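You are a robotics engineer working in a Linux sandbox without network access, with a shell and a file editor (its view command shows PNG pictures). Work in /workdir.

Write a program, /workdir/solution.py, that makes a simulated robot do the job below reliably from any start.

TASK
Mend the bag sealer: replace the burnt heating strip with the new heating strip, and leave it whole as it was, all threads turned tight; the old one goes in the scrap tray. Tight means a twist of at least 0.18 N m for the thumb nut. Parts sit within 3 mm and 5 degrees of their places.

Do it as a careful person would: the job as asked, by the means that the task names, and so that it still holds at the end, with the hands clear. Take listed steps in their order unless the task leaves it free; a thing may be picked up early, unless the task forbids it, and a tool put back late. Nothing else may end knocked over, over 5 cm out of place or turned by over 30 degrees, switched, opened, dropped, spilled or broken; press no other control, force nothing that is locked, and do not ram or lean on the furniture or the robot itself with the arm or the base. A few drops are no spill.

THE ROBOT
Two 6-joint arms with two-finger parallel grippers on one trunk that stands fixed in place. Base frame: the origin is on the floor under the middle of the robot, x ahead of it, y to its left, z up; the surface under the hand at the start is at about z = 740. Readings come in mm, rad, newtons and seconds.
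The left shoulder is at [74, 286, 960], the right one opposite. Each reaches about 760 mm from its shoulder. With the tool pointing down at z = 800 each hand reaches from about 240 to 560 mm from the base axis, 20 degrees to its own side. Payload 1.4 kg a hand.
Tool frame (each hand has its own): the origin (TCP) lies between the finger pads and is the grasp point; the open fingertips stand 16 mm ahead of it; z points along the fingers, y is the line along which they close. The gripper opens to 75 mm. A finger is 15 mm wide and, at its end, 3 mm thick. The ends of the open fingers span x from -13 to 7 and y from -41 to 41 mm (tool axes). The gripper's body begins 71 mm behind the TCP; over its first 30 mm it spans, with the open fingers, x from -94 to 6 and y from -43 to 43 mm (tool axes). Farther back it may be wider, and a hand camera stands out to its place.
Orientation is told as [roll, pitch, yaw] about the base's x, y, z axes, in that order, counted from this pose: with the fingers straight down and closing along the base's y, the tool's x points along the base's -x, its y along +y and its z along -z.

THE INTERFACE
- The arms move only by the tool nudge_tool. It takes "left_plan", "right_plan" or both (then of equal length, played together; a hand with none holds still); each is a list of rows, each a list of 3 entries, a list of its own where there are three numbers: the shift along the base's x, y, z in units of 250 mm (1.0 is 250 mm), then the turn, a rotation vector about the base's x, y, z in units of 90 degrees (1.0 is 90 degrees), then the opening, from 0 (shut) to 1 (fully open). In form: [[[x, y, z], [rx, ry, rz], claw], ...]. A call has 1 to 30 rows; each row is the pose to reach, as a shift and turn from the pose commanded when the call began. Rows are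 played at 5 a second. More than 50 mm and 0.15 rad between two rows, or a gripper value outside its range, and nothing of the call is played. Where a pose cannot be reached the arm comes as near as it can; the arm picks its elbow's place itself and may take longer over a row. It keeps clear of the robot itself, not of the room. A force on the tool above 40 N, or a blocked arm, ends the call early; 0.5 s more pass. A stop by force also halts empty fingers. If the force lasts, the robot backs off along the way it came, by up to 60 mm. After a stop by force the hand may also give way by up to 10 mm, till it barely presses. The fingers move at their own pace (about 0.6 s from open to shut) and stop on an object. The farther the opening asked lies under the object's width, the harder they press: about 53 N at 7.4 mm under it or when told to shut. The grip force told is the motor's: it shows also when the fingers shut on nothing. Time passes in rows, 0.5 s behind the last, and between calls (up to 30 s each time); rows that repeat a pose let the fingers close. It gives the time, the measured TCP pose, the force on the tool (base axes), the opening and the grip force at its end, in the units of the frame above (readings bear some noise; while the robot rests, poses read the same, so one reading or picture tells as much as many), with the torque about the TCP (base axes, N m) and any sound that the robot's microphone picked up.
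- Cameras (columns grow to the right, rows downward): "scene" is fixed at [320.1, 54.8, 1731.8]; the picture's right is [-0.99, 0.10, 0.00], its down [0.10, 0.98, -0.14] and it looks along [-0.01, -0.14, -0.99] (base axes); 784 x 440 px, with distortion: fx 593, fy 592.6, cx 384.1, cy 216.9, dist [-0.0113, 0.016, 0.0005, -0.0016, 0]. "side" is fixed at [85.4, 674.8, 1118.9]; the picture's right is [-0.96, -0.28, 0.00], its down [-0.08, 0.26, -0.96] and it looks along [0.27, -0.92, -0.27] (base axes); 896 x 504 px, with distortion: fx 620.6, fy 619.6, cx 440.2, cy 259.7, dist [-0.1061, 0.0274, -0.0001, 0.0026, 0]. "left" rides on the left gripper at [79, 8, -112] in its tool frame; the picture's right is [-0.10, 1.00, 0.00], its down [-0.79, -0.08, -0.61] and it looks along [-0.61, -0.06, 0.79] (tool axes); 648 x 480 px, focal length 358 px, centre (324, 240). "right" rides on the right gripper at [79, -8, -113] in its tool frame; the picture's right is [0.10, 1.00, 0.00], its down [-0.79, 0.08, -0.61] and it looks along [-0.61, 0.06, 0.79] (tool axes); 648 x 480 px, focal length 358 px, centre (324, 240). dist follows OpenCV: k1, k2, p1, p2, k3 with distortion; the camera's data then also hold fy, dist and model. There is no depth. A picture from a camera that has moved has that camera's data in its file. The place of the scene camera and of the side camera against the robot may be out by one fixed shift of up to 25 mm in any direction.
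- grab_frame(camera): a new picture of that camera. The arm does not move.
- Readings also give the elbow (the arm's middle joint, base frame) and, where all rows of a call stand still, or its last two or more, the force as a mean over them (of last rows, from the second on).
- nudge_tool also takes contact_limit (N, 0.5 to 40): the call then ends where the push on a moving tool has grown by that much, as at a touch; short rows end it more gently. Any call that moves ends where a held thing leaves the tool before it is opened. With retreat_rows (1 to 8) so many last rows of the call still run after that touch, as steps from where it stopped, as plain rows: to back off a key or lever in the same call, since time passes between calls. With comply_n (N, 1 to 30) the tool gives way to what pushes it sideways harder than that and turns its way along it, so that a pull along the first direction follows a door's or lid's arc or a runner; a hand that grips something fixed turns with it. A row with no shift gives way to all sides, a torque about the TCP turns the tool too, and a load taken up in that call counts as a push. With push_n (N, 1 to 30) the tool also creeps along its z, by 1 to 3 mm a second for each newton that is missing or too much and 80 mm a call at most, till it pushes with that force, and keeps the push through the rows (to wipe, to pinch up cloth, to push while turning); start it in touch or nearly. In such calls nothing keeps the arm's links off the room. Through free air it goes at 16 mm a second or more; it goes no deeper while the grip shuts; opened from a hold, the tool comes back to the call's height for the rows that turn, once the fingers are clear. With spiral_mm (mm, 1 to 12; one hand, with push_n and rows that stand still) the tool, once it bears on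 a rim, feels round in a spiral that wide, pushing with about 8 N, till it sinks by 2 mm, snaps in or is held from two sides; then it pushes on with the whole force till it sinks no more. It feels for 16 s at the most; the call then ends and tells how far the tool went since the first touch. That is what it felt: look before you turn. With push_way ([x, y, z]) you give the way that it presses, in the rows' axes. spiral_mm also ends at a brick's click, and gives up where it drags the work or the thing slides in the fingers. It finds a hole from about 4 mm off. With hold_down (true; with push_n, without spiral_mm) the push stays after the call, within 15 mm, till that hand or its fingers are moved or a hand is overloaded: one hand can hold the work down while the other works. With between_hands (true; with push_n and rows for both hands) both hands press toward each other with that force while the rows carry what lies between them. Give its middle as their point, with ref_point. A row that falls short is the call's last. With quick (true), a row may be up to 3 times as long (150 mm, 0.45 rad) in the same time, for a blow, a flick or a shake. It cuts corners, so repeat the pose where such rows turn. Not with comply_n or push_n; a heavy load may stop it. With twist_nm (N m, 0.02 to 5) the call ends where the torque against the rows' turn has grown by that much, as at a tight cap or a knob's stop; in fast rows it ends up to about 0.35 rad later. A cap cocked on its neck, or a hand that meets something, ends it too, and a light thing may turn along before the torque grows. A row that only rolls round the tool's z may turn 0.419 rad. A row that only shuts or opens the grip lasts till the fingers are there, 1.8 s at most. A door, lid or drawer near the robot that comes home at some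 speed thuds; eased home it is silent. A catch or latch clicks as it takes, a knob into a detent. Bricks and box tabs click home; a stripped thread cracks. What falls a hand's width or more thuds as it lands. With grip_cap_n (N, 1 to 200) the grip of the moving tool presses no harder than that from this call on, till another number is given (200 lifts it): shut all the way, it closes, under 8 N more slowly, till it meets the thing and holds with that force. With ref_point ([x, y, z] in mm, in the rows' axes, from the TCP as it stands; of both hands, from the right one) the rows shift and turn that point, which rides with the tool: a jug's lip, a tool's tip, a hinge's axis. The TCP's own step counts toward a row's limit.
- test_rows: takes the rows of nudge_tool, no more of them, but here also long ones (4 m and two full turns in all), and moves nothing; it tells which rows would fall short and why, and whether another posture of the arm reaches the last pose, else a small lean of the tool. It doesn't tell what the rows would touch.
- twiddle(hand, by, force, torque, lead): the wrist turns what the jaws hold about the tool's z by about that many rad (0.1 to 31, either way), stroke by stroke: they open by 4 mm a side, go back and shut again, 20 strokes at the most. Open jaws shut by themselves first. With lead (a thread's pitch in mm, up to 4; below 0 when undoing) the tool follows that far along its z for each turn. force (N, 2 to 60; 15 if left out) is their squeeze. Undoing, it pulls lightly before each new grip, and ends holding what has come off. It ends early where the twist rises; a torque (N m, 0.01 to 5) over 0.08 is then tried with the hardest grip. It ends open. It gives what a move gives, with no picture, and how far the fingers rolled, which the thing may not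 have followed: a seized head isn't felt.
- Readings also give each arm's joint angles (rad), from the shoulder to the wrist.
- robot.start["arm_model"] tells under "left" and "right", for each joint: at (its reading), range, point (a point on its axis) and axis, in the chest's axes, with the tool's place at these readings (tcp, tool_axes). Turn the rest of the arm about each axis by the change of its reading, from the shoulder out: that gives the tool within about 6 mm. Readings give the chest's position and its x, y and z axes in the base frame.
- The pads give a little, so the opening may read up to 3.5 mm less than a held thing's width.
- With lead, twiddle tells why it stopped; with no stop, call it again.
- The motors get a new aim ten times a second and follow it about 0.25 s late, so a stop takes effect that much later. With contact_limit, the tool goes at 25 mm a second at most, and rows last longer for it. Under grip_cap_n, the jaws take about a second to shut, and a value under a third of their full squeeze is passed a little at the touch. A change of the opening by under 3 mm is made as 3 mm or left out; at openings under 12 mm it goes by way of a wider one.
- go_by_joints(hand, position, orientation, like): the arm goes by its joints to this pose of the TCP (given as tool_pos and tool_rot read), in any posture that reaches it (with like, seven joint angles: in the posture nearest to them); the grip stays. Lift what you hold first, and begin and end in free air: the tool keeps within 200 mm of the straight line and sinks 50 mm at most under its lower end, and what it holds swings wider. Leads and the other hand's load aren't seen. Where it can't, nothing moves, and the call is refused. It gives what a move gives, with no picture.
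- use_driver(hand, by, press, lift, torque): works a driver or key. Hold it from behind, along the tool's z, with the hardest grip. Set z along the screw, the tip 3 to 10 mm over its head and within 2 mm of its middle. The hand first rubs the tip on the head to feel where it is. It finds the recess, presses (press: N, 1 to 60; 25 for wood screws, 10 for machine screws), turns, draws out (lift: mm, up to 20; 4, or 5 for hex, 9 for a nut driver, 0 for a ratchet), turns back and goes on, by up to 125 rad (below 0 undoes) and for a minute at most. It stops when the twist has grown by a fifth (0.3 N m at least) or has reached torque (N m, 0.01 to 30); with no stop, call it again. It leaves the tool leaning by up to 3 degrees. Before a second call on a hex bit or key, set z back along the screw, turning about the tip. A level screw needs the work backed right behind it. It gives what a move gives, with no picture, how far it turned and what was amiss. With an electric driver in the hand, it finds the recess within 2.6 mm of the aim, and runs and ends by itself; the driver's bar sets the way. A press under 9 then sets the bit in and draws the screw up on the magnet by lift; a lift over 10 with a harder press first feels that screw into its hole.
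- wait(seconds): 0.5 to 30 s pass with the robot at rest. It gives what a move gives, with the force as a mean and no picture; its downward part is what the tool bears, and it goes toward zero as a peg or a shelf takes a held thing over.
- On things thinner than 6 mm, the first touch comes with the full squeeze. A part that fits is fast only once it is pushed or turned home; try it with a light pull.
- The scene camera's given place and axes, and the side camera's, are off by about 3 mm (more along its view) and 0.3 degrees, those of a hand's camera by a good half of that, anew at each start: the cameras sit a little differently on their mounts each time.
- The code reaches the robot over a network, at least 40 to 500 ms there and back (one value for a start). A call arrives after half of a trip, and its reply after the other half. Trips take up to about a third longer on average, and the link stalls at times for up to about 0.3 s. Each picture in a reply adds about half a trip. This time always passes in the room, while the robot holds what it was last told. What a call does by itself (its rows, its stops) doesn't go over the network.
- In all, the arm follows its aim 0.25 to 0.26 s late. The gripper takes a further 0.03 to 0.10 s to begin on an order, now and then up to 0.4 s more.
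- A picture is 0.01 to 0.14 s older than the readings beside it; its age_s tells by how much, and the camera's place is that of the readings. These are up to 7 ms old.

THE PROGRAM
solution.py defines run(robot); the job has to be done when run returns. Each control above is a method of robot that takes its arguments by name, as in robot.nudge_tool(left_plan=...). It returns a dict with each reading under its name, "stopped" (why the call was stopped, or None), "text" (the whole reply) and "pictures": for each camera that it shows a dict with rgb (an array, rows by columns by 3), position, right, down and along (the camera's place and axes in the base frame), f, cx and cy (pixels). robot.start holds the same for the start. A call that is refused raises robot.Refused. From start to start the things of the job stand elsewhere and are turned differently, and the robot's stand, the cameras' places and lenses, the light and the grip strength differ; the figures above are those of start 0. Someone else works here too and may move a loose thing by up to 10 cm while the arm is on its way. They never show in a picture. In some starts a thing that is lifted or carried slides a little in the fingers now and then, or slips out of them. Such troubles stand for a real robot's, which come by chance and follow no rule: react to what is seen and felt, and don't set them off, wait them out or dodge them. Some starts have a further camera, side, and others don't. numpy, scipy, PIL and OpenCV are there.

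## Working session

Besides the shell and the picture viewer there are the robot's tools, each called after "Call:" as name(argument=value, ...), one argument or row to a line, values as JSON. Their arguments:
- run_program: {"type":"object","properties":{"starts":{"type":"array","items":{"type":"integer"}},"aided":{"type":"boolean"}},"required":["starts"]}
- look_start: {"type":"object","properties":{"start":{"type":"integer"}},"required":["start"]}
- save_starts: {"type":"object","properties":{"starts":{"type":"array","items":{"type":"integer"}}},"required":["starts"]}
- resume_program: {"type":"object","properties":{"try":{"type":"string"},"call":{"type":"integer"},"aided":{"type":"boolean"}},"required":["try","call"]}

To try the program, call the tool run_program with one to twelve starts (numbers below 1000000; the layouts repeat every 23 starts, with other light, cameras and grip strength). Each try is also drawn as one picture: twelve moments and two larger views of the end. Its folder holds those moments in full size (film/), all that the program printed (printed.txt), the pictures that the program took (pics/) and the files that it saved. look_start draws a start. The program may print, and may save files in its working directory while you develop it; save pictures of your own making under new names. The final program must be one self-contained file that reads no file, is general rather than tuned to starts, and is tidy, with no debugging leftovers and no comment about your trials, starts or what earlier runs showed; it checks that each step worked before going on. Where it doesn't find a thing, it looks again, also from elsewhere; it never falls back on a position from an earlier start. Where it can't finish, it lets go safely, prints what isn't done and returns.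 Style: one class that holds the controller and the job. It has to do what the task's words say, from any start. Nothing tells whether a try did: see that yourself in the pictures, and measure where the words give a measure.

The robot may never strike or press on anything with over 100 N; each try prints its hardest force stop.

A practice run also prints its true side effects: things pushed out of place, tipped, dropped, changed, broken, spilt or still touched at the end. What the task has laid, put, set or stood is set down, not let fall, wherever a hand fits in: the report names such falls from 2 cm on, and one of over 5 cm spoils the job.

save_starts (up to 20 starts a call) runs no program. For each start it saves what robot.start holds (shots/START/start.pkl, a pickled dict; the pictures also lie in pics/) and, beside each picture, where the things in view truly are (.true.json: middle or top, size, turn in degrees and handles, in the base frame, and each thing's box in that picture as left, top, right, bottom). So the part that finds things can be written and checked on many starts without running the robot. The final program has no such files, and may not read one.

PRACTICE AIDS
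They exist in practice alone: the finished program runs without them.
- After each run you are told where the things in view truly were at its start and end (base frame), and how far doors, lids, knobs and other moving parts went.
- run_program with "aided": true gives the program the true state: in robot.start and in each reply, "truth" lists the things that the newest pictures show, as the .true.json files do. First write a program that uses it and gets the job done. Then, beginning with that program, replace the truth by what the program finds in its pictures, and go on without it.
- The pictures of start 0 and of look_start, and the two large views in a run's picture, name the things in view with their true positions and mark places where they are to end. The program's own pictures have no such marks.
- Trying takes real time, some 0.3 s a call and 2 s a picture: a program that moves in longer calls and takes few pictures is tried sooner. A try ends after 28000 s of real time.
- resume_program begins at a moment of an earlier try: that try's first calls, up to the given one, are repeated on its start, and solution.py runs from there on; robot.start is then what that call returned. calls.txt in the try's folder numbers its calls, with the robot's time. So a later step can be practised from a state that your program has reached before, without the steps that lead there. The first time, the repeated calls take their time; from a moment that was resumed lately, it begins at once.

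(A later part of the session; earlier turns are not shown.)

```bash
cd /workdir && ls runs/066_start170 | grep -v "^fit\|^ck" ; cat runs/066_start170/printed.txt | head; grep -n "SETBACK\|CHECKPOINT\|STRAY\|EXAMINED\|seated" runs/066_start170/log.txt | cut -c1-200
```

```text
calls.txt
film
film.png
log.txt
pics
printed.txt
solution.py
Setback: the burnt strip slipped out of the fingers.
Setback: no free way for the right hand.
Setback: the burnt strip isn't where it was.
Setback: the burnt strip slipped out of the fingers.
Setback: the new strip slipped out of the fingers.
The sealer is mended.
cpu 136
22:  34.1 #20 CHECKPOINT survey 20
41:  60.4 #33 CHECKPOINT lift 33
52:  71.7 #40 CHECKPOINT put 40
112: 220.1 #88 CHECKPOINT put 88
113: 220.1 #88 CHECKPOINT unscrew 88
185: 384.1 #148 CHECKPOINT put 148
186: 384.1 #148 CHECKPOINT unscrew 148
199: 401.8 #155 CHECKPOINT lift 155
212: 417.5 #164 CHECKPOINT put 164
222: 431.2 #170 CHECKPOINT lift 170
256: 437.0 #176    STRAY old (118, 7) [ 438.2 -107.7  824. ] [-0.  -0.  80.9] truth []
257: 437.0 #176 CHECKPOINT regroup 176
258: 437.0 #176 CHECKPOINT regroup 176
265: 458.6 #178    EXAMINED old (118, 7) 9.0  [442.1 -96.8 824. ] [ 0.   0.  81.1]
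279: 476.3 #186 CHECKPOINT lift 186
288: 491.8 #193 CHECKPOINT put 193
289: 491.8 #193 CHECKPOINT recover 193
295: 495.4 #195 !! SETBACK approach no free way for the right hand
315: 507.3 #202 CHECKPOINT regroup 202
316: 507.3 #202 CHECKPOINT regroup 202
322: 521.6 #204 !! SETBACK approach the burnt strip isn't where it was
358: 575.9 #236 CHECKPOINT regroup 236
359: 575.9 #236 CHECKPOINT regroup 236
371: 600.8 #244 CHECKPOINT lift 244
399: 609.8 #250    STRAY old (118, 7) [ 258.5 -552.3  749. ] [  0.    0.  -98.9] truth []
412: 660.6 #274 CHECKPOINT regroup 274
413: 660.6 #274 CHECKPOINT regroup 274
422: 673.0 #278    EXAMINED old (118, 7) 9 upright [ 255.6 -555.6  749. ] [  0.    0.  -98.7]
434: 686.1 #284 CHECKPOINT lift 284
446: 697.4 #292 CHECKPOINT put 292
447: 697.4 #292 CHECKPOINT recover 292
459: 709.2 #300 CHECKPOINT lift 300
474: 731.0 #312 CHECKPOINT put 312
485: 742.3 #318 CHECKPOINT lift 318
487: 743.8 #319 !! SETBACK install the new strip slipped out of the fingers
516: 751.3 #326    STRAY new (118, 7) [ 272.2 -162.   753. ] [ 0.   0.  81.9] truth []
517: 751.3 #326 CHECKPOINT regroup 326
518: 751.3 #326 CHECKPOINT regroup 326
525: 774.1 #328    EXAMINED new (118, 7) 9 upright [ 270.4 -161.6  753. ] [ 0.   0.  82.2]
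537: 786.2 #334 CHECKPOINT lift 334
548: 796.1 #341 CHECKPOINT put 341
549: 796.1 #341 CHECKPOINT recover 341
560: 805.7 #347 CHECKPOINT lift 347
592: 829.4 #361    seated [ 0.9  -0.63 -0.06] [ 0.89 -2.   -1.63]
602: 841.9 #367    seated [ 0.66  0.25 -0.2 ] [ 0.66 -1.17 -0.57]
603: 841.9 #367 CHECKPOINT install 367
615: 858.3 #374 CHECKPOINT lift 374
647: 882.5 #388    seated [ 0.92 -0.07 -1.43] [ 0.88  0.74 -5.64]
657: 895.0 #394    seated [0.23 1.17 0.8 ] [0.23 1.08 1.06]
658: 895.0 #394 CHECKPOINT install 394
672: 908.6 #401 CHECKPOINT lift 401
700: 933.1 #415 CHECKPOINT start_nut 415
749:1071.9 #462 CHECKPOINT screw_on 462
763:1086.5 #469 CHECKPOINT lift 469
783:1107.1 #479 CHECKPOINT start_nut 479
842:1257.8 #536 CHECKPOINT screw_on 536
```

View /workdir/runs/066_start170/film.png

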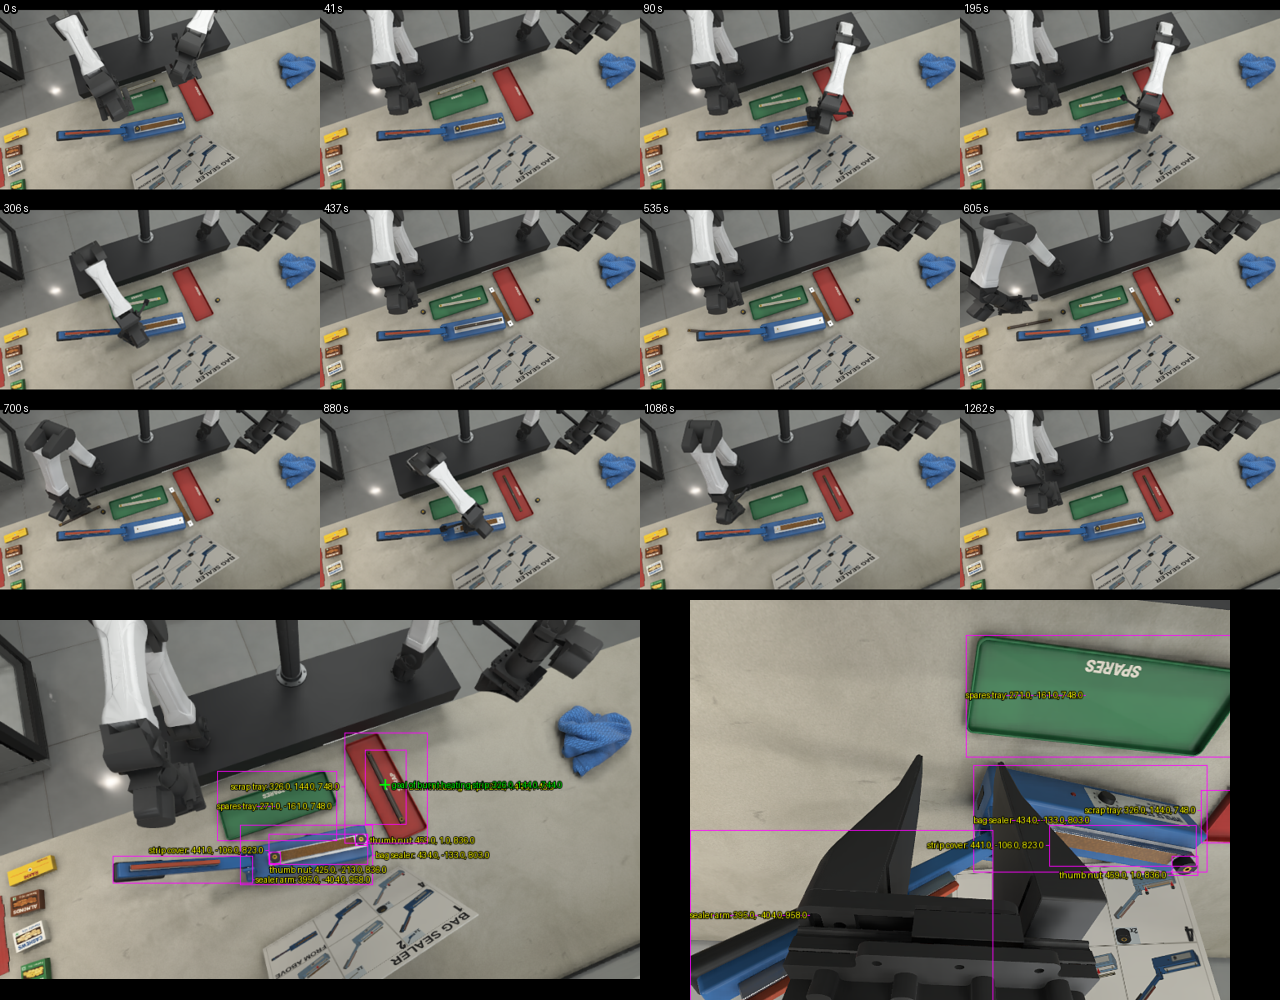

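```bash
cd /workdir && sed -n '222,232p;258,330p;356,412p' runs/066_start170/log.txt | grep -v "nut_model\|contour_model" | cut -c1-250
```

```text
 431.2 #170 CHECKPOINT lift 170
 432.9 #171   nudge r n19 d[-175.4  316.3  -81.9] r[ -2.9  -0.2 -79.7]  -> [410.7, -141.7, 907.0] F[0.1, 0.4, -0.3] M[0.01, 0.01, 0.04] w0.0 36N ['stopped in row 4 (right hand): the held thing left the tool; the commanded pose is now the measured one
 432.9 #171 > regroup
 432.9 #171 > regroup
 432.9 #172   locate 24 sealer_model span 10 share 0.72 vis 0.28 chg [-0.14  4.09  0.35  0.02  0.02  1.25] sd [0.33 1.32 2.87 0.3  0.3  0.64]
 432.9 #172   locate 25 sealer_model span 10 share 0.7 vis 0.27 chg [  1.06 -10.31  -0.88   0.01   0.02  -5.95] sd [0.31 1.58 3.51 0.3  0.3  0.72]
 432.9 #172   locate 26 sealer_model span 10 share 0.68 vis 0.27 chg [ -4.89 -17.58  -1.38   0.     0.01 -11.57] sd [0.54 2.73 9.55 0.3  0.3  1.05]
 432.9 #172 > find_things
 437.0 #173   nudge r n11 d[-176.2 -196.4   84.1] r[ -0.5   0.7 -72.6]  -> [234.7, -338.4, 991.3] F[0.5, 0.4, 0.3] M[0.02, -0.01, 0.0] w0.0 35N 
 437.0 #176   locate 27 sealer_model span 10 share 0.76 vis 1.0 chg [ 0.43  0.07 -1.   -0.09 -0.01  1.13] sd [0.2  0.23 1.19 0.28 0.3  0.09]
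 437.0 #176   locate 28 cover_model span 6 share 0.91 vis 0.95 chg [ 0.31  0.67  0.01  0.   -0.    0.1 ] sd [0.27 0.2  0.49 0.1  0.1  0.17]
 437.0 #176 CHECKPOINT regroup 176
 437.0 #176 > recover
 437.0 #176 > examine old
 458.6 #177   nudge r n12 d[ 189.5  157.9 -111.7] r[ 0.7 -0.9 81. ]  -> [422.2, -180.8, 880.0] F[-0.3, -0.3, 0.4] M[0.05, -0.02, 0.0] w37.0 0N 
 458.6 #178   locate 51 old_strip_model span 30 share 0.68 vis 0.64 chg [ 3.36 -2.74 19.24  0.18  1.51  0.22] sd [0.23 0.05 0.98 4.69 0.86 0.06]
 458.6 #178    EXAMINED old (118, 7) 9.0  [442.1 -96.8 824. ] [ 0.   0.  81.1]
 458.6 #178 > park old
 458.6 #178 > way_to_park old
 458.6 #178    spot right [ 270. -485.  749.] [ 0.   0.  66.6] cpu 2.46
 458.6 #178 > approach old
 465.0 #179   nudge r n2 d[  6.3  11.  -20.4] r[ 0.  -0.2  0.4]  -> [429.6, -170.1, 859.3] F[-0.3, 0.0, 1.4] M[-0.02, 0.03, 0.02] w31.1 0N 
 467.0 #181   nudge r n3 d[ -2.3  -0.7 -13.8] r[ 0.   0.3 -0.2]  -> [429.8, -170.3, 847.5] F[-0.4, 0.8, 0.7] M[0.02, 0.02, 0.0] w31.1 0N 
 468.2 #182   nudge r n2 d[-1.5 -0.2 -1. ] r[-0.   0.1 -0.1]  -> [427.9, -170.8, 845.4] F[0.3, 0.4, 0.8] M[0.01, 0.02, 0.02] w31.1 0N 
 470.0 #183   nudge r n5 d[ -0.5   0.  -13.9] r[ 0.2 -0.1 -0.1] {'contact_limit': 15} -> [427.0, -170.1, 833.5] F[0.2, -0.3, -0.3] M[-0.03, 0.02, -0.01] w31.1 0N 
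 471.2 #184   nudge r n2 d[-0.  -0.  -1.9] r[ 0. -0. -0.] {'contact_limit': 15} -> [427.6, -170.3, 832.5] F[-0.6, -0.3, 2.8] M[-0.01, -0.04, -0.01] w31.1 0N 
 472.9 #185   nudge r n3 d[ 0. -0. -0.] r[-0. -0. -0.]  -> [426.5, -169.6, 832.3] F[0.1, 0.3, 1.7] M[0.01, -0.01, -0.07] w12.0 52N 
 472.9 #185 > lift
 476.3 #186   nudge r n13 d[-0.2  1.2 44.5] r[ 0.2 -0.2 -0.4]  -> [424.0, -170.7, 868.2] F[0.0, 0.0, -1.1] M[-0.02, -0.04, 0.03] w12.0 52N 
 476.3 #186 CHECKPOINT lift 186
 476.3 #186 > put
 482.8 #187   nudge r n22 d[-185.4 -376.3  -26.5] r[  0.7  -2.  -13.9]  -> [242.3, -548.3, 846.7] F[0.9, -1.5, -1.6] M[0.02, 0.03, -0.01] w12.0 52N 
 484.2 #188   nudge r n3 d[ -3.2   1.6 -61.8] r[ 0.1  0.5 -0.1]  -> [239.6, -545.2, 785.3] F[-0.2, 0.1, -0.8] M[-0.01, 0.01, 0.03] w12.0 52N 
 485.6 #189   nudge r n3 d[ -0.4  -1.3 -14.3] r[-0.3  0.2 -0. ]  -> [238.3, -546.1, 771.8] F[-0.9, -0.2, -0.5] M[-0.02, 0.02, -0.01] w12.0 52N 
 487.4 #190   nudge r n5 d[  0.4  -0.3 -15.5] r[-0.2  0.3  0.1] {'contact_limit': 15} -> [237.6, -546.3, 756.4] F[0.7, 1.3, 2.1] M[0.03, 0.04, -0.05] w12.0 52N 
 488.6 #191   nudge r n2 d[-1.5  0.3  0.5] r[-0.1  0.3 -0.2]  -> [237.1, -546.6, 756.5] F[0.5, 0.2, -0.3] M[-0.06, 0.04, -0.02] w12.0 52N 
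 490.2 #192   nudge r n3 d[-0. -0. -0.] r[-0.  0. -0.]  -> [237.1, -547.0, 756.5] F[0.3, -0.7, 1.0] M[0.02, -0.01, -0.01] w25.2 0N 
 491.8 #193   nudge r n4 d[-0.5 -0.7 28.1] r[-0.4  0.3  0. ]  -> [234.5, -544.8, 781.1] F[-0.3, 0.0, 0.0] M[-0.01, 0.01, -0.04] w25.2 0N 
 491.8 #193 CHECKPOINT put 193
 491.8 #193 CHECKPOINT recover 193
 491.8 #193 > fetch old
 491.8 #193 > approach old
 495.4 #194   nudge r n2 d[ 3.3 -2.   1.9] r[-0.1 -0.8  0.4]  -> [237.6, -547.6, 783.3] F[1.0, 0.0, 0.0] M[-0.03, 0.0, -0.03] w37.0 0N 
 495.4 #195 !! SETBACK approach no free way for the right hand
 495.4 #195 > regroup
 495.4 #195 > regroup
 499.1 #196   nudge r n3 d[-0. -0. -0.] r[-0.  0. -0.]  -> [238.3, -547.7, 783.4] F[0.3, 0.2, 0.1] M[-0.01, 0.02, -0.03] w47.0 0N 
 500.7 #197   nudge r n4 d[ 0.1 -0.1 27.6] r[-0.  -0.1 -0. ]  -> [238.3, -547.8, 810.0] F[1.0, 0.6, 0.7] M[0.01, 0.0, -0.01] w47.0 0N 
 500.7 #198   locate 57 sealer_model span 10 share 0.97 vis 1.0 chg [ 3.82 -0.46 -1.51 -0.12 -0.05  1.61] sd [0.16 0.2  1.05 0.28 0.28 0.09]
 500.7 #198 > find_things
 507.3 #199   nudge r n21 d[ -3.8 209.7 180.6] r[  0.2   2.1 -66.7]  -> [234.1, -338.2, 993.9] F[-0.8, 0.3, -0.3] M[0.0, 0.0, -0.05] w47.0 0N 
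 507.3 #202   locate 58 sealer_model span 10 share 0.98 vis 1.0 chg [ 3.84 -0.48 -1.4  -0.13 -0.05  1.62] sd [0.16 0.2  1.06 0.28 0.28 0.09]
 507.3 #202   locate 59 cover_model span 6 share 0.91 vis 0.95 chg [0.27 0.8  0.05 0.   0.01 0.  ] sd [0.27 0.2  0.49 0.1  0.1  0.17]
 507.3 #202   locate 62 new_strip_model span 6 share 0.62 vis 1.0 chg [ 0.39 -0.29  0.04  0.01 -0.    0.88] sd [0.41 0.19 0.5  0.1  0.1  0.1 ]
 507.3 #202   locate 63 new_strip_model span 6 share 0.45 vis 1.0 chg [ 1.85 -0.9   0.03  0.01  0.   -1.1 ] sd [1.63 0.2  0.5  0.1  0.1  0.11]
 507.3 #202   locate 64 new_strip_model span 6 share 0.49 vis 1.0 chg [-2.19 -2.15  0.02  0.01  0.   -0.03] sd [0.68 0.2  0.5  0.1  0.1  0.13]
 507.3 #202    shift [ 5.87 -2.62  7.19  0.    0.    0.6 ] mount [ 0.1  -0.91  2.3 ] [ 0.31  0.9  -0.79] {'spares': '[ 272. -164.  744.] [ 0.  0. 88.]', 'scrap': '[324. 144. 744.] [0. 0. 2.]', 'cover': '[376.2  50.8 751.1] [0. 0. 6.]', 'front': '[415
 507.3 #202 CHECKPOINT regroup 202
 507.3 #202 CHECKPOINT regroup 202
 507.3 #202 > fetch old
 507.3 #202 > approach old
 521.6 #203   nudge r n18 d[  58.3  -85.3 -207.3] r[   0.1    2.1 -113.4]  -> [290.8, -423.0, 786.6] F[0.1, 0.2, 0.1] M[-0.01, 0.01, 0.0] w37.0 0N 
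 521.6 #204 !! SETBACK approach the burnt strip isn't where it was
 521.6 #204 > regroup
 521.6 #204 > regroup
 524.3 #205   nudge r n3 d[-0. -0. -0.] r[-0.  0. -0.]  -> [291.9, -423.0, 786.8] F[-0.2, 0.2, -0.8] M[-0.04, 0.01, 0.04] w47.0 0N 
 525.9 #206   nudge r n4 d[ 1.2 -0.  28.2] r[-0.1 -0.  -0.5]  -> [292.4, -422.6, 812.6] F[0.2, -0.8, 0.7] M[-0.05, -0.02, 0.0] w47.0 0N 
 525.9 #207   locate 71 sealer_model span 10 share 0.98 vis 1.0 chg [ 3.59 -0.64  0.05 -0.12 -0.04  1.56] sd [0.16 0.2  1.06 0.28 0.28 0.09]
 525.9 #207 > find_things
 532.9 #208   nudge r n22 d[-64.4  69.9 177.5] r[ 0.2 -2.6 99.2]  -> [229.2, -352.9, 991.2] F[-1.7, 0.1, -2.1] M[-0.03, -0.04, -0.02] w47.0 0N 
 534.3 #209   nudge r n3 d[ 5.3 14.8 -0.1] r[-0.5 -0.2 15. ]  -> [234.7, -338.2, 991.2] F[-0.1, 0.2, 0.0] M[0.02, -0.01, 0.02] w47.0 0N 
 573.4 #233   nudge r n6 d[  3.2 166.6  -0.7] r[ 0.2  0.4 22.6]  -> [427.5, -87.3, 944.2] F[-2.3, -0.9, 0.1] M[0.01, -0.01, 0.0] w75.0 0N 
 575.9 #235   nudge r n6 d[-29.6 160.5  -0.1] r[-0.1 -0.4 17.7]  -> [394.7, 74.0, 944.7] F[1.9, 1.9, 1.3] M[-0.01, 0.04, 0.01] w75.0 0N 
 575.9 #236 CHECKPOINT regroup 236
 575.9 #236 CHECKPOINT regroup 236
 575.9 #236 > fetch old
 575.9 #236 > approach old
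 582.0 #237   nudge r n3 d[ 0. -0. -0.] r[-0.  0. -0.]  -> [395.5, 73.4, 941.6] F[1.0, -0.3, 0.3] M[0.01, -0.03, -0.01] w37.0 0N 
 589.0 #238   nudge r n22 d[-182.8 -559.5 -124. ] r[  1.3   3.5 -66.1]  -> [213.7, -482.6, 817.6] F[-1.2, 1.8, -0.3] M[0.03, -0.01, 0.02] w37.0 0N 
 592.8 #239   nudge r n15 d[115.4 -17.5 -31.1] r[ 27.1  15.8 -93.4]  -> [330.5, -502.8, 788.5] F[0.3, 0.0, 0.3] M[-0.04, 0.0, 0.0] w37.0 0N 
 594.8 #241   nudge r n3 d[ -3.4   3.  -16. ] r[ 0.4  0.  -0.8]  -> [327.6, -500.2, 773.9] F[0.1, -0.3, -0.3] M[-0.05, 0.02, 0.02] w37.0 0N 
 596.6 #242   nudge r n5 d[ -0.3   0.2 -14.8] r[-0.1 -0.1 -0.2] {'contact_limit': 15} -> [327.4, -499.9, 758.7] F[0.2, 0.0, 1.2] M[-0.03, 0.0, 0.05] w37.0 0N 
 598.1 #243   nudge r n3 d[-0. -0. -0.] r[-0.  0. -0.]  -> [327.4, -499.9, 758.7] F[0.2, 0.3, 0.7] M[0.0, 0.05, 0.03] w12.9 52N 
 598.1 #243 > lift
 600.8 #244   nudge r n9 d[ 0.3 -0.2 28.2] r[-0.   0.2 -0.1]  -> [326.9, -498.3, 782.2] F[-0.1, -0.1, 0.9] M[-0.01, 0.01, 0.02] w12.9 51N 
 600.8 #244 CHECKPOINT lift 244
 605.0 #245   nudge r n22 d[-101.8  286.3  177.9] r[-35.9  -5.   65.1]  -> [243.6, -474.7, 905.3] F[1.3, 0.1, -0.1] M[0.0, -0.01, 0.02] w0.0 40N ['stopped in row 7 (right hand): the held thing left the tool; the commanded pose is now the measured one
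 605.0 #245 > regroup
 605.0 #245 > regroup
 605.0 #246   locate 87 sealer_model span 10 share 0.97 vis 1.0 chg [ 3.57 -0.61 -0.07 -0.13 -0.04  1.57] sd [0.16 0.2  1.06 0.28 0.28 0.09]
 605.0 #246 > find_things
 609.8 #247   nudge r n16 d[ -9.1 136.6  85.8] r[ -5.   -3.1 109.1]  -> [233.6, -338.2, 989.2] F[0.4, 0.2, -0.6] M[0.01, 0.03, 0.03] w0.0 40N 
 609.8 #250   locate 88 sealer_model span 10 share 0.97 vis 1.0 chg [ 3.56 -0.61 -0.03 -0.14 -0.05  1.57] sd [0.15 0.2  1.05 0.28 0.28 0.09]
 609.8 #250   locate 89 cover_model span 6 share 0.91 vis 0.95 chg [0.28 0.82 0.04 0.   0.   0.07] sd [0.27 0.2  0.49 0.1  0.1  0.17]
 609.8 #250   locate 93 new_strip_model span 6 share 0.62 vis 1.0 chg [ 0.25 -0.28  0.04  0.01 -0.    0.87] sd [0.41 0.19 0.5  0.1  0.1  0.1 ]
 609.8 #250   locate 94 new_strip_model span 6 share 0.48 vis 1.0 chg [ 0.63 -0.86  0.03  0.01  0.   -1.11] sd [1.76 0.2  0.5  0.1  0.1  0.11]
 609.8 #250   locate 95 new_strip_model span 6 share 0.48 vis 1.0 chg [-1.98 -2.07  0.03  0.01  0.   -0.03] sd [0.74 0.2  0.5  0.1  0.1  0.13]
 609.8 #250   locate 99 old_strip_model span 6 share 0.89 vis 0.8 chg [-2.57  1.06  0.03 -0.   -0.    1.09] sd [0.41 0.18 0.5  0.1  0.1  0.11]
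 609.8 #250   locate 100 old_strip_model span 6 share 0.57 vis 0.75 chg [ 8.77  0.95 -0.02 -0.    0.    1.13] sd [0.53 0.2  0.5  0.1  0.1  0.13]
 609.8 #250   locate 101 old_strip_model span 6 share 0.49 vis 0.85 chg [-7.79  3.32  0.06 -0.    0.01 -2.86] sd [0.77 0.2  0.5  0.1  0.1  0.13]
 609.8 #250    shift [ 5.88 -2.58  7.19  0.    0.    0.6 ] mount [ 0.1  -0.91  2.3 ] [ 0.31  0.9  -0.79] {'spares': '[ 272. -160.  744.] [ 0.  0. 88.]', 'scrap': '[324. 144. 744.] [0. 0. 2.]', 'cover': '[376.2  50.8 751. ] [0.  0.  6.1]', 'front': '[
 609.8 #250    STRAY old (118, 7) [ 258.5 -552.3  749. ] [  0.    0.  -98.9] truth []
 630.6 #252   nudge l n4 d[ 34.2  16.6 -44. ] r[  9.1 -18.1   6.6]  -> [269.6, 414.7, 949.2] F[0.5, 0.1, -0.5] M[0.02, -0.01, -0.04] w75.0 0N 
 633.3 #254   nudge l n7 d[  16.3 -168.    -2.3] r[  0.   -0.1 -41.8]  -> [283.5, 246.9, 942.9] F[-0.7, 0.0, 0.6] M[0.0, 0.02, 0.03] w75.0 0N 
 635.8 #256   nudge l n6 d[   1.8 -167.     3.9] r[  0.1  -0.2 -31.6]  -> [286.7, 80.4, 948.8] F[-0.2, -1.2, 0.0] M[-0.01, 0.0, 0.01] w75.0 0N 
 638.8 #258   nudge l n8 d[139.6 167.2  -1.9] r[-0.2  0.5 35.8]  -> [428.2, 247.5, 946.3] F[-1.6, 0.3, -1.7] M[-0.04, 0.02, 0.0] w75.0 0N 
 641.3 #260   nudge l n6 d[  -2.3 -167.8    0.7] r[  0.2  -0.2 -22.9]  -> [425.0, 80.5, 948.2] F[-0.5, 0.4, 0.8] M[0.01, -0.01, -0.01] w75.0 0N 
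 643.9 #262   nudge l n6 d[ -28.6 -159.1   -1.1] r[  0.3   0.3 -17.7]  -> [396.6, -79.2, 946.0] F[-0.8, 0.9, -0.2] M[0.01, 0.0, 0.01] w75.0 0N 
 648.4 #264   nudge l n16 d[-162.6  476.2   45.7] r[ 4.5 20.3 70.4]  -> [234.3, 395.1, 992.5] F[0.9, 0.2, 0.6] M[-0.04, 0.04, 0.02] w75.0 0N 
 650.2 #265   nudge r n5 d[ 50.   87.6 -44.4] r[  1.4 -20.   12.3]  -> [285.3, -249.2, 946.5] F[0.6, -0.6, 0.4] M[0.01, -0.01, 0.05] w74.5 0N 
 652.7 #267   nudge r n6 d[  0.3 164.5  -1.9] r[ 0.2  0.4 31.3]  -> [283.4, -88.3, 943.0] F[0.2, -1.1, 0.0] M[-0.01, -0.01, 0.01] w74.5 0N 
 655.6 #269   nudge r n8 d[ 140.4 -163.7    1.5] r[  0.   -0.3 -35.7]  -> [423.7, -249.1, 947.2] F[-0.2, -0.5, 0.4] M[-0.04, -0.02, 0.06] w74.5 0N 
 658.1 #271   nudge r n6 d[  1.7 164.2  -2.9] r[-0.   0.5 22.5]  -> [427.4, -85.9, 944.6] F[0.1, -0.5, 0.2] M[-0.02, 0.0, -0.01] w74.5 0N 
 660.6 #273   nudge r n6 d[-29.5 159.1  -0.5] r[ 0.  -0.1 17.8]  -> [397.5, 72.2, 944.4] F[-0.1, -1.0, 0.0] M[0.01, 0.02, -0.01] w74.5 0N 
 660.6 #274 CHECKPOINT regroup 274
```

Call:
run_program(
  starts=[172,173,174,175,176,177,178,179,180,181,182,183],
)

```text
start 172: the program ran to its end; ended at 888 s after 370 calls; force stops 0; side effects: none; picture: runs/067_start172/film.png
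truly, at the start (base frame, mm): bag sealer middle [445.0, -112.0, 803.0], turned -69.0 degrees; new heating strip middle [243.0, -209.0, 748.0], turned -86.0 degrees; strip cover middle [438.0, -85.0, 823.0], turned -69.0 degrees; thumb nut middle [399.0, 16.0, 836.0], turned -69.0 degrees; thumb nut middle [478.0, -185.0, 836.0], turned -69.0 degrees; burnt heating strip middle [438.0, -85.0, 821.0], turned -69.0 degrees; scrap tray top [337.0, 185.0, 744.0], turned 168.0 degrees; spares tray middle [238.0, -210.0, 748.0], turned -86.0 degrees; scrap tray middle [337.0, 185.0, 748.0], turned 168.0 degrees; sealer arm middle [549.0, -366.0, 958.0], turned to 140.0 degrees (shut 0.0, open 140.0); bag sealer leaflet middle [674.0, -106.0, 873.0], turned -87.0 degrees
truly, at the end (base frame, mm): bag sealer middle [445.0, -112.0, 803.0], turned -69.0 degrees; new heating strip middle [439.0, -84.0, 821.0], turned -69.0 degrees; strip cover middle [439.0, -84.0, 823.0], turned 111.0 degrees; thumb nut middle [399.0, 16.0, 836.0], turned -139.0 degrees; thumb nut middle [478.0, -185.0, 836.0], turned -124.0 degrees; burnt heating strip middle [368.0, 202.0, 748.0], turned -11.0 degrees; scrap tray top [337.0, 187.0, 744.0], turned 168.0 degrees; spares tray middle [238.0, -210.0, 748.0], turned -86.0 degrees; sealer arm middle [549.0, -366.0, 958.0], turned to 140.0 degrees (shut 0.0, open 140.0); scrap tray middle [337.0, 187.0, 748.0], turned 168.0 degrees
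truly, parts that move: sealer arm turns from 0 (shut) to 140 (open) degrees: 140 at the start, 140 to 140 on the way, 140 at the end
The sealer is mended.
cpu 38

start 173: the program ran to its end; ended at 981 s after 386 calls; force stops 0; side effects: none; picture: runs/067_start173/film.png
truly, at the start (base frame, mm): bag sealer middle [423.0, -94.0, 803.0], turned -104.0 degrees; new heating strip middle [257.0, -114.0, 748.0], turned -92.0 degrees; strip cover middle [434.0, -68.0, 823.0], turned -104.0 degrees; thumb nut middle [460.0, 37.0, 836.0], turned -104.0 degrees; thumb nut middle [408.0, -173.0, 836.0], turned -104.0 degrees; scrap tray top [339.0, 177.0, 744.0], turned 179.0 degrees; sealer arm middle [362.0, -362.0, 958.0], turned to 140.0 degrees (shut 0.0, open 140.0); spares tray middle [246.0, -123.0, 748.0], turned -83.0 degrees; scrap tray middle [339.0, 177.0, 748.0], turned 179.0 degrees; bag sealer leaflet middle [678.0, -103.0, 873.0], turned -77.0 degrees
truly, at the end (base frame, mm): bag sealer middle [424.0, -95.0, 803.0], turned -104.0 degrees; new heating strip middle [434.0, -68.0, 821.0], turned -104.0 degrees; strip cover middle [434.0, -67.0, 823.0], turned -103.0 degrees; thumb nut middle [460.0, 36.0, 836.0], turned -158.0 degrees; thumb nut middle [408.0, -173.0, 836.0], turned -97.0 degrees; burnt heating strip middle [371.0, 166.0, 748.0], turned 179.0 degrees; scrap tray top [339.0, 177.0, 744.0], turned 179.0 degrees; sealer arm middle [362.0, -362.0, 958.0], turned to 140.0 degrees (shut 0.0, open 140.0); spares tray middle [246.0, -123.0, 748.0], turned -83.0 degrees; scrap tray middle [339.0, 177.0, 748.0], turned 179.0 degrees
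truly, parts that move: sealer arm turns from 0 (shut) to 140 (open) degrees: 140 at the start, 140 to 140 on the way, 140 at the end
The sealer is mended.
cpu 106

start 174: the program ran to its end; ended at 901 s after 362 calls; force stops 0; side effects: none; picture: runs/067_start174/film.png
truly, at the start (base frame, mm): bag sealer middle [473.0, -109.0, 803.0], turned -80.0 degrees; new heating strip middle [254.0, -210.0, 748.0], turned -85.0 degrees; strip cover middle [472.0, -81.0, 823.0], turned -80.0 degrees; thumb nut middle [454.0, 26.0, 836.0], turned -80.0 degrees; thumb nut middle [490.0, -187.0, 836.0], turned -80.0 degrees; burnt heating strip middle [472.0, -81.0, 821.0], turned -80.0 degrees; scrap tray top [385.0, 193.0, 744.0], turned -175.0 degrees; spares tray middle [249.0, -211.0, 748.0], turned -85.0 degrees; scrap tray middle [385.0, 193.0, 748.0], turned -175.0 degrees; sealer arm middle [523.0, -379.0, 958.0], turned to 140.0 degrees (shut 0.0, open 140.0); bag sealer leaflet middle [676.0, -152.0, 873.0], turned -87.0 degrees
truly, at the end (base frame, mm): bag sealer middle [473.0, -109.0, 803.0], turned -80.0 degrees; new heating strip middle [473.0, -79.0, 821.0], turned -81.0 degrees; strip cover middle [472.0, -80.0, 823.0], turned -80.0 degrees; thumb nut middle [454.0, 26.0, 836.0], turned -146.0 degrees; thumb nut middle [490.0, -187.0, 836.0], turned -122.0 degrees; burnt heating strip middle [390.0, 192.0, 748.0], turned 4.0 degrees; scrap tray top [385.0, 193.0, 744.0], turned -175.0 degrees; spares tray middle [249.0, -211.0, 748.0], turned -85.0 degrees; sealer arm middle [523.0, -378.0, 958.0], turned to 140.0 degrees (shut 0.0, open 140.0); scrap tray middle [385.0, 193.0, 748.0], turned -175.0 degrees
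truly, parts that move: sealer arm turns from 0 (shut) to 140 (open) degrees: 140 at the start, 140 to 140 on the way, 140 at the end
The sealer is mended.
cpu 35

start 175: the program ran to its end; ended at 954 s after 413 calls; force stops 0; side effects: none; picture: runs/067_start175/film.png
truly, at the start (base frame, mm): bag sealer middle [502.0, -123.0, 803.0], turned -110.0 degrees; new heating strip middle [325.0, -65.0, 748.0], turned -87.0 degrees; strip cover middle [516.0, -98.0, 823.0], turned -110.0 degrees; thumb nut middle [553.0, 3.0, 836.0], turned -110.0 degrees; thumb nut middle [478.0, -199.0, 836.0], turned -110.0 degrees; scrap tray top [406.0, 271.0, 744.0], turned 169.0 degrees; sealer arm middle [411.0, -382.0, 958.0], turned to 140.0 degrees (shut 0.0, open 140.0); spares tray middle [320.0, -65.0, 748.0], turned -87.0 degrees; scrap tray middle [406.0, 271.0, 748.0], turned 169.0 degrees
truly, at the end (base frame, mm): bag sealer middle [501.0, -123.0, 803.0], turned -110.0 degrees; new heating strip middle [515.0, -98.0, 821.0], turned -110.0 degrees; strip cover middle [515.0, -98.0, 823.0], turned -110.0 degrees; thumb nut middle [551.0, 4.0, 836.0], turned -109.0 degrees; thumb nut middle [478.0, -199.0, 836.0], turned -95.0 degrees; burnt heating strip middle [409.0, 268.0, 748.0], turned -12.0 degrees; scrap tray top [406.0, 271.0, 744.0], turned 169.0 degrees; sealer arm middle [412.0, -382.0, 958.0], turned to 140.0 degrees (shut 0.0, open 140.0); scrap tray middle [406.0, 271.0, 748.0], turned 169.0 degrees; spares tray middle [320.0, -65.0, 748.0], turned -87.0 degrees
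truly, parts that move: sealer arm turns from 0 (shut) to 140 (open) degrees: 140 at the start, 140 to 140 on the way, 140 at the end
The sealer is mended.
cpu 38

start 176: the program ran to its end; ended at 861 s after 394 calls; force stops 0; side effects: none; picture: runs/067_start176/film.png
truly, at the start (base frame, mm): bag sealer middle [415.0, -167.0, 803.0], turned -99.0 degrees; new heating strip middle [257.0, -173.0, 748.0], turned -89.0 degrees; strip cover middle [423.0, -140.0, 823.0], turned -99.0 degrees; thumb nut middle [440.0, -33.0, 836.0], turned -99.0 degrees; thumb nut middle [406.0, -246.0, 836.0], turned -99.0 degrees; burnt heating strip middle [423.0, -140.0, 821.0], turned -99.0 degrees; scrap tray top [341.0, 165.0, 744.0], turned -161.0 degrees; sealer arm middle [376.0, -438.0, 958.0], turned to 140.0 degrees (shut 0.0, open 140.0); spares tray middle [252.0, -173.0, 748.0], turned -89.0 degrees; scrap tray middle [341.0, 165.0, 748.0], turned -161.0 degrees; bag sealer leaflet middle [676.0, -120.0, 873.0], turned -87.0 degrees
truly, at the end (base frame, mm): bag sealer middle [415.0, -166.0, 803.0], turned -99.0 degrees; new heating strip middle [423.0, -139.0, 821.0], turned -99.0 degrees; strip cover middle [424.0, -139.0, 823.0], turned -99.0 degrees; thumb nut middle [440.0, -33.0, 836.0], turned -71.0 degrees; thumb nut middle [406.0, -246.0, 836.0], turned -152.0 degrees; burnt heating strip middle [355.0, 149.0, 748.0], turned -160.0 degrees; scrap tray top [341.0, 165.0, 744.0], turned -161.0 degrees; sealer arm middle [376.0, -438.0, 958.0], turned to 140.0 degrees (shut 0.0, open 140.0); spares tray middle [252.0, -173.0, 748.0], turned -89.0 degrees; scrap tray middle [341.0, 165.0, 748.0], turned -161.0 degrees
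truly, parts that move: sealer arm turns from 0 (shut) to 140 (open) degrees: 140 at the start, 140 to 140 on the way, 140 at the end
Setback: the new strip slipped out of the fingers.
The sealer is mended.
cpu 60

start 177: the program ran to its end; ended at 780 s after 346 calls; force stops 0; side effects: none; picture: runs/067_start177/film.png
truly, at the start (base frame, mm): bag sealer middle [443.0, -125.0, 803.0], turned -69.0 degrees; new heating strip middle [261.0, -131.0, 748.0], turned -85.0 degrees; strip cover middle [437.0, -98.0, 823.0], turned -69.0 degrees; thumb nut middle [399.0, 3.0, 836.0], turned -69.0 degrees; thumb nut middle [475.0, -199.0, 836.0], turned -69.0 degrees; burnt heating strip middle [437.0, -98.0, 821.0], turned -69.0 degrees; scrap tray top [338.0, 145.0, 744.0], turned -172.0 degrees; scrap tray middle [338.0, 145.0, 748.0], turned -172.0 degrees; sealer arm middle [545.0, -380.0, 958.0], turned to 140.0 degrees (shut 0.0, open 140.0); spares tray middle [256.0, -131.0, 748.0], turned -85.0 degrees; bag sealer leaflet middle [679.0, -92.0, 873.0], turned -95.0 degrees
truly, at the end (base frame, mm): bag sealer middle [443.0, -125.0, 803.0], turned -69.0 degrees; new heating strip middle [436.0, -97.0, 821.0], turned -69.0 degrees; strip cover middle [437.0, -97.0, 823.0], turned -69.0 degrees; thumb nut middle [398.0, 3.0, 836.0], turned -131.0 degrees; thumb nut middle [475.0, -199.0, 836.0], turned -88.0 degrees; burnt heating strip middle [347.0, 146.0, 748.0], turned -170.0 degrees; scrap tray top [338.0, 145.0, 744.0], turned -172.0 degrees; sealer arm middle [545.0, -380.0, 958.0], turned to 140.0 degrees (shut 0.0, open 140.0); spares tray middle [256.0, -131.0, 748.0], turned -85.0 degrees; scrap tray middle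 [338.0, 145.0, 748.0], turned -172.0 degrees
truly, parts that move: sealer arm turns from 0 (shut) to 140 (open) degrees: 140 at the start, 140 to 140 on the way, 140 at the end
Setback: the rear nut isn't where it was.
The sealer is mended.
cpu 40

start 178: the program ran to its end; ended at 791 s after 354 calls; force stops 0; side effects: none; picture: runs/067_start178/film.png
truly, at the start (base frame, mm): bag sealer middle [445.0, -23.0, 803.0], turned -84.0 degrees; new heating strip middle [267.0, -30.0, 748.0], turned 94.0 degrees; strip cover middle [445.0, 6.0, 823.0], turned -84.0 degrees; thumb nut middle [433.0, 113.0, 836.0], turned -84.0 degrees; thumb nut middle [457.0, -102.0, 836.0], turned -84.0 degrees; burnt heating strip middle [445.0, 6.0, 821.0], turned -84.0 degrees; scrap tray top [461.0, 255.0, 744.0], turned 172.0 degrees; spares tray middle [298.0, 2.0, 748.0], turned -90.0 degrees; sealer arm middle [479.0, -295.0, 958.0], turned to 140.0 degrees (shut 0.0, open 140.0); scrap tray middle [461.0, 255.0, 748.0], turned 172.0 degrees
truly, at the end (base frame, mm): bag sealer middle [444.0, -23.0, 803.0], turned -83.0 degrees; new heating strip middle [444.0, 6.0, 821.0], turned 96.0 degrees; strip cover middle [445.0, 6.0, 823.0], turned -83.0 degrees; thumb nut middle [432.0, 113.0, 836.0], turned -145.0 degrees; thumb nut middle [457.0, -102.0, 836.0], turned -130.0 degrees; burnt heating strip middle [465.0, 250.0, 748.0], turned -9.0 degrees; scrap tray top [461.0, 255.0, 744.0], turned 172.0 degrees; sealer arm middle [479.0, -295.0, 958.0], turned to 140.0 degrees (shut 0.0, open 140.0); scrap tray middle [461.0, 255.0, 748.0], turned 172.0 degrees; spares tray middle [298.0, 2.0, 748.0], turned -90.0 degrees
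truly, parts that move: sealer arm turns from 0 (shut) to 140 (open) degrees: 140 at the start, 140 to 140 on the way, 140 at the end
The sealer is mended.
cpu 40

start 179: the program ran to its end; ended at 801 s after 365 calls; force stops 0; side effects: none; picture: runs/067_start179/film.png
truly, at the start (base frame, mm): bag sealer middle [451.0, -224.0, 803.0], turned -82.0 degrees; new heating strip middle [240.0, -113.0, 748.0], turned -82.0 degrees; strip cover middle [451.0, -196.0, 823.0], turned -82.0 degrees; thumb nut middle [436.0, -89.0, 836.0], turned -82.0 degrees; thumb nut middle [467.0, -303.0, 836.0], turned -82.0 degrees; burnt heating strip middle [451.0, -196.0, 821.0], turned -82.0 degrees; scrap tray top [336.0, 150.0, 744.0], turned -177.0 degrees; scrap tray middle [336.0, 150.0, 748.0], turned -177.0 degrees; spares tray middle [235.0, -114.0, 748.0], turned -82.0 degrees; sealer arm middle [494.0, -495.0, 958.0], turned to 140.0 degrees (shut 0.0, open 140.0); bag sealer leaflet middle [677.0, -111.0, 873.0], turned -96.0 degrees
truly, at the end (base frame, mm): bag sealer middle [452.0, -224.0, 803.0], turned -82.0 degrees; new heating strip middle [452.0, -195.0, 821.0], turned -82.0 degrees; strip cover middle [453.0, -195.0, 823.0], turned -82.0 degrees; thumb nut middle [437.0, -89.0, 836.0], turned -106.0 degrees; thumb nut middle [467.0, -302.0, 836.0], turned -140.0 degrees; burnt heating strip middle [338.0, 156.0, 748.0], turned -176.0 degrees; scrap tray top [336.0, 150.0, 744.0], turned -177.0 degrees; sealer arm middle [494.0, -495.0, 958.0], turned to 140.0 degrees (shut 0.0, open 140.0); spares tray middle [235.0, -114.0, 748.0], turned -82.0 degrees; scrap tray middle [336.0, 150.0, 748.0], turned -177.0 degrees
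truly, parts that move: sealer arm turns from 0 (shut) to 140 (open) degrees: 140 at the start, 140 to 140 on the way, 140 at the end
Setback: the front nut isn't where it was.
The sealer is mended.
cpu 40

start 180: the program ran to its end; ended at 870 s after 361 calls; force stops 0; side effects: none; picture: runs/067_start180/film.png
truly, at the start (base frame, mm): bag sealer middle [460.0, -228.0, 803.0], turned -100.0 degrees; new heating strip middle [221.0, -240.0, 748.0], turned -91.0 degrees; strip cover middle [469.0, -201.0, 823.0], turned -100.0 degrees; thumb nut middle [487.0, -95.0, 836.0], turned -100.0 degrees; thumb nut middle [451.0, -308.0, 836.0], turned -100.0 degrees; scrap tray top [361.0, 126.0, 744.0], turned -174.0 degrees; sealer arm middle [418.0, -499.0, 958.0], turned to 140.0 degrees (shut 0.0, open 140.0); spares tray middle [246.0, -206.0, 748.0], turned -101.0 degrees; scrap tray middle [361.0, 126.0, 748.0], turned -174.0 degrees
truly, at the end (base frame, mm): bag sealer middle [460.0, -228.0, 803.0], turned -100.0 degrees; new heating strip middle [468.0, -200.0, 821.0], turned -100.0 degrees; strip cover middle [469.0, -200.0, 823.0], turned -100.0 degrees; thumb nut middle [487.0, -94.0, 836.0], turned -160.0 degrees; thumb nut middle [451.0, -307.0, 836.0], turned -137.0 degrees; burnt heating strip middle [364.0, 128.0, 748.0], turned -173.0 degrees; scrap tray top [361.0, 126.0, 744.0], turned -174.0 degrees; sealer arm middle [418.0, -499.0, 958.0], turned to 140.0 degrees (shut 0.0, open 140.0); spares tray middle [246.0, -206.0, 748.0], turned -101.0 degrees; scrap tray middle [361.0, 126.0, 748.0], turned -174.0 degrees
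truly, parts that move: sealer arm turns from 0 (shut) to 140 (open) degrees: 140 at the start, 140 to 140 on the way, 140 at the end
Setback: the new strip isn't where it was.
The sealer is mended.
cpu 40

start 181: the program ran to its end; ended at 941 s after 374 calls; force stops 0; side effects: none; picture: runs/067_start181/film.png
truly, at the start (base frame, mm): bag sealer middle [531.0, -188.0, 803.0], turned -92.0 degrees; new heating strip middle [345.0, -244.0, 748.0], turned 82.0 degrees; strip cover middle [536.0, -160.0, 823.0], turned -92.0 degrees; thumb nut middle [540.0, -52.0, 836.0], turned -92.0 degrees; thumb nut middle [532.0, -268.0, 836.0], turned -92.0 degrees; burnt heating strip middle [536.0, -160.0, 821.0], turned -92.0 degrees; scrap tray top [433.0, 180.0, 744.0], turned 162.0 degrees; spares tray middle [350.0, -227.0, 748.0], turned -102.0 degrees; sealer arm middle [525.0, -462.0, 958.0], turned to 140.0 degrees (shut 0.0, open 140.0); scrap tray middle [433.0, 180.0, 748.0], turned 162.0 degrees
truly, at the end (base frame, mm): bag sealer middle [530.0, -188.0, 803.0], turned -92.0 degrees; new heating strip middle [536.0, -159.0, 821.0], turned 88.0 degrees; strip cover middle [536.0, -159.0, 823.0], turned -92.0 degrees; thumb nut middle [538.0, -52.0, 836.0], turned -80.0 degrees; thumb nut middle [532.0, -268.0, 836.0], turned -131.0 degrees; burnt heating strip middle [436.0, 184.0, 748.0], turned -18.0 degrees; scrap tray top [433.0, 180.0, 744.0], turned 162.0 degrees; spares tray middle [350.0, -227.0, 748.0], turned -102.0 degrees; sealer arm middle [526.0, -462.0, 958.0], turned to 140.0 degrees (shut 0.0, open 140.0); scrap tray middle [433.0, 180.0, 748.0], turned 162.0 degrees
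truly, parts that move: sealer arm turns from 0 (shut) to 140 (open) degrees: 140 at the start, 140 to 140 on the way, 140 at the end
The sealer is mended.
cpu 36

start 182: the program ran to its end; ended at 1516 s after 715 calls; force stops 0; side effects: none; picture: runs/067_start182/film.png
truly, at the start (base frame, mm): bag sealer middle [487.0, -99.0, 803.0], turned -82.0 degrees; new heating strip middle [270.0, -209.0, 748.0], turned -94.0 degrees; strip cover middle [487.0, -71.0, 823.0], turned -82.0 degrees; thumb nut middle [472.0, 36.0, 836.0], turned -82.0 degrees; thumb nut middle [502.0, -177.0, 836.0], turned -82.0 degrees; burnt heating strip middle [487.0, -71.0, 821.0], turned -82.0 degrees; scrap tray top [347.0, 146.0, 744.0], turned 180.0 degrees; spares tray middle [249.0, -181.0, 748.0], turned -80.0 degrees; scrap tray middle [347.0, 146.0, 748.0], turned 180.0 degrees; sealer arm middle [529.0, -370.0, 958.0], turned to 140.0 degrees (shut 0.0, open 140.0); bag sealer leaflet middle [672.0, -124.0, 873.0], turned -89.0 degrees
truly, at the end (base frame, mm): bag sealer middle [487.0, -99.0, 803.0], turned -82.0 degrees; new heating strip middle [486.0, -69.0, 821.0], turned -82.0 degrees; strip cover middle [486.0, -69.0, 823.0], turned -82.0 degrees; thumb nut middle [471.0, 37.0, 836.0], turned -148.0 degrees; thumb nut middle [502.0, -177.0, 836.0], turned -147.0 degrees; burnt heating strip middle [356.0, 152.0, 748.0], turned 179.0 degrees; scrap tray top [347.0, 146.0, 744.0], turned 180.0 degrees; sealer arm middle [530.0, -369.0, 958.0], turned to 140.0 degrees (shut 0.0, open 140.0); spares tray middle [249.0, -181.0, 748.0], turned -80.0 degrees; scrap tray middle [347.0, 146.0, 748.0], turned 180.0 degrees
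truly, parts that move: sealer arm turns from 0 (shut) to 140 (open) degrees: 140 at the start, 140 to 140 on the way, 140 at the end
The sealer is mended.
cpu 37

start 183: the program ran to its end; ended at 855 s after 377 calls; force stops 0; side effects: none; picture: runs/067_start183/film.png
truly, at the start (base frame, mm): bag sealer middle [478.0, -62.0, 803.0], turned -90.0 degrees; new heating strip middle [248.0, -108.0, 748.0], turned -100.0 degrees; strip cover middle [482.0, -34.0, 823.0], turned -90.0 degrees; thumb nut middle [483.0, 74.0, 836.0], turned -90.0 degrees; thumb nut middle [482.0, -142.0, 836.0], turned -90.0 degrees; scrap tray top [338.0, 276.0, 744.0], turned -171.0 degrees; spares tray middle [243.0, -107.0, 748.0], turned -100.0 degrees; sealer arm middle [481.0, -336.0, 958.0], turned to 140.0 degrees (shut 0.0, open 140.0); scrap tray middle [338.0, 276.0, 748.0], turned -171.0 degrees; bag sealer leaflet middle [674.0, 7.0, 873.0], turned -93.0 degrees
truly, at the end (base frame, mm): bag sealer middle [477.0, -62.0, 803.0], turned -90.0 degrees; new heating strip middle [482.0, -34.0, 821.0], turned -90.0 degrees; strip cover middle [482.0, -33.0, 823.0], turned -90.0 degrees; thumb nut middle [481.0, 74.0, 836.0], turned -148.0 degrees; thumb nut middle [481.0, -142.0, 836.0], turned -144.0 degrees; burnt heating strip middle [337.0, 272.0, 748.0], turned 8.0 degrees; scrap tray top [338.0, 276.0, 744.0], turned -171.0 degrees; sealer arm middle [482.0, -336.0, 958.0], turned to 140.0 degrees (shut 0.0, open 140.0); scrap tray middle [338.0, 276.0, 748.0], turned -171.0 degrees; spares tray middle [243.0, -107.0, 748.0], turned -100.0 degrees
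truly, parts that move: sealer arm turns from 0 (shut) to 140 (open) degrees: 140 at the start, 140 to 140 on the way, 140 at the end
The sealer is mended.
cpu 36
```

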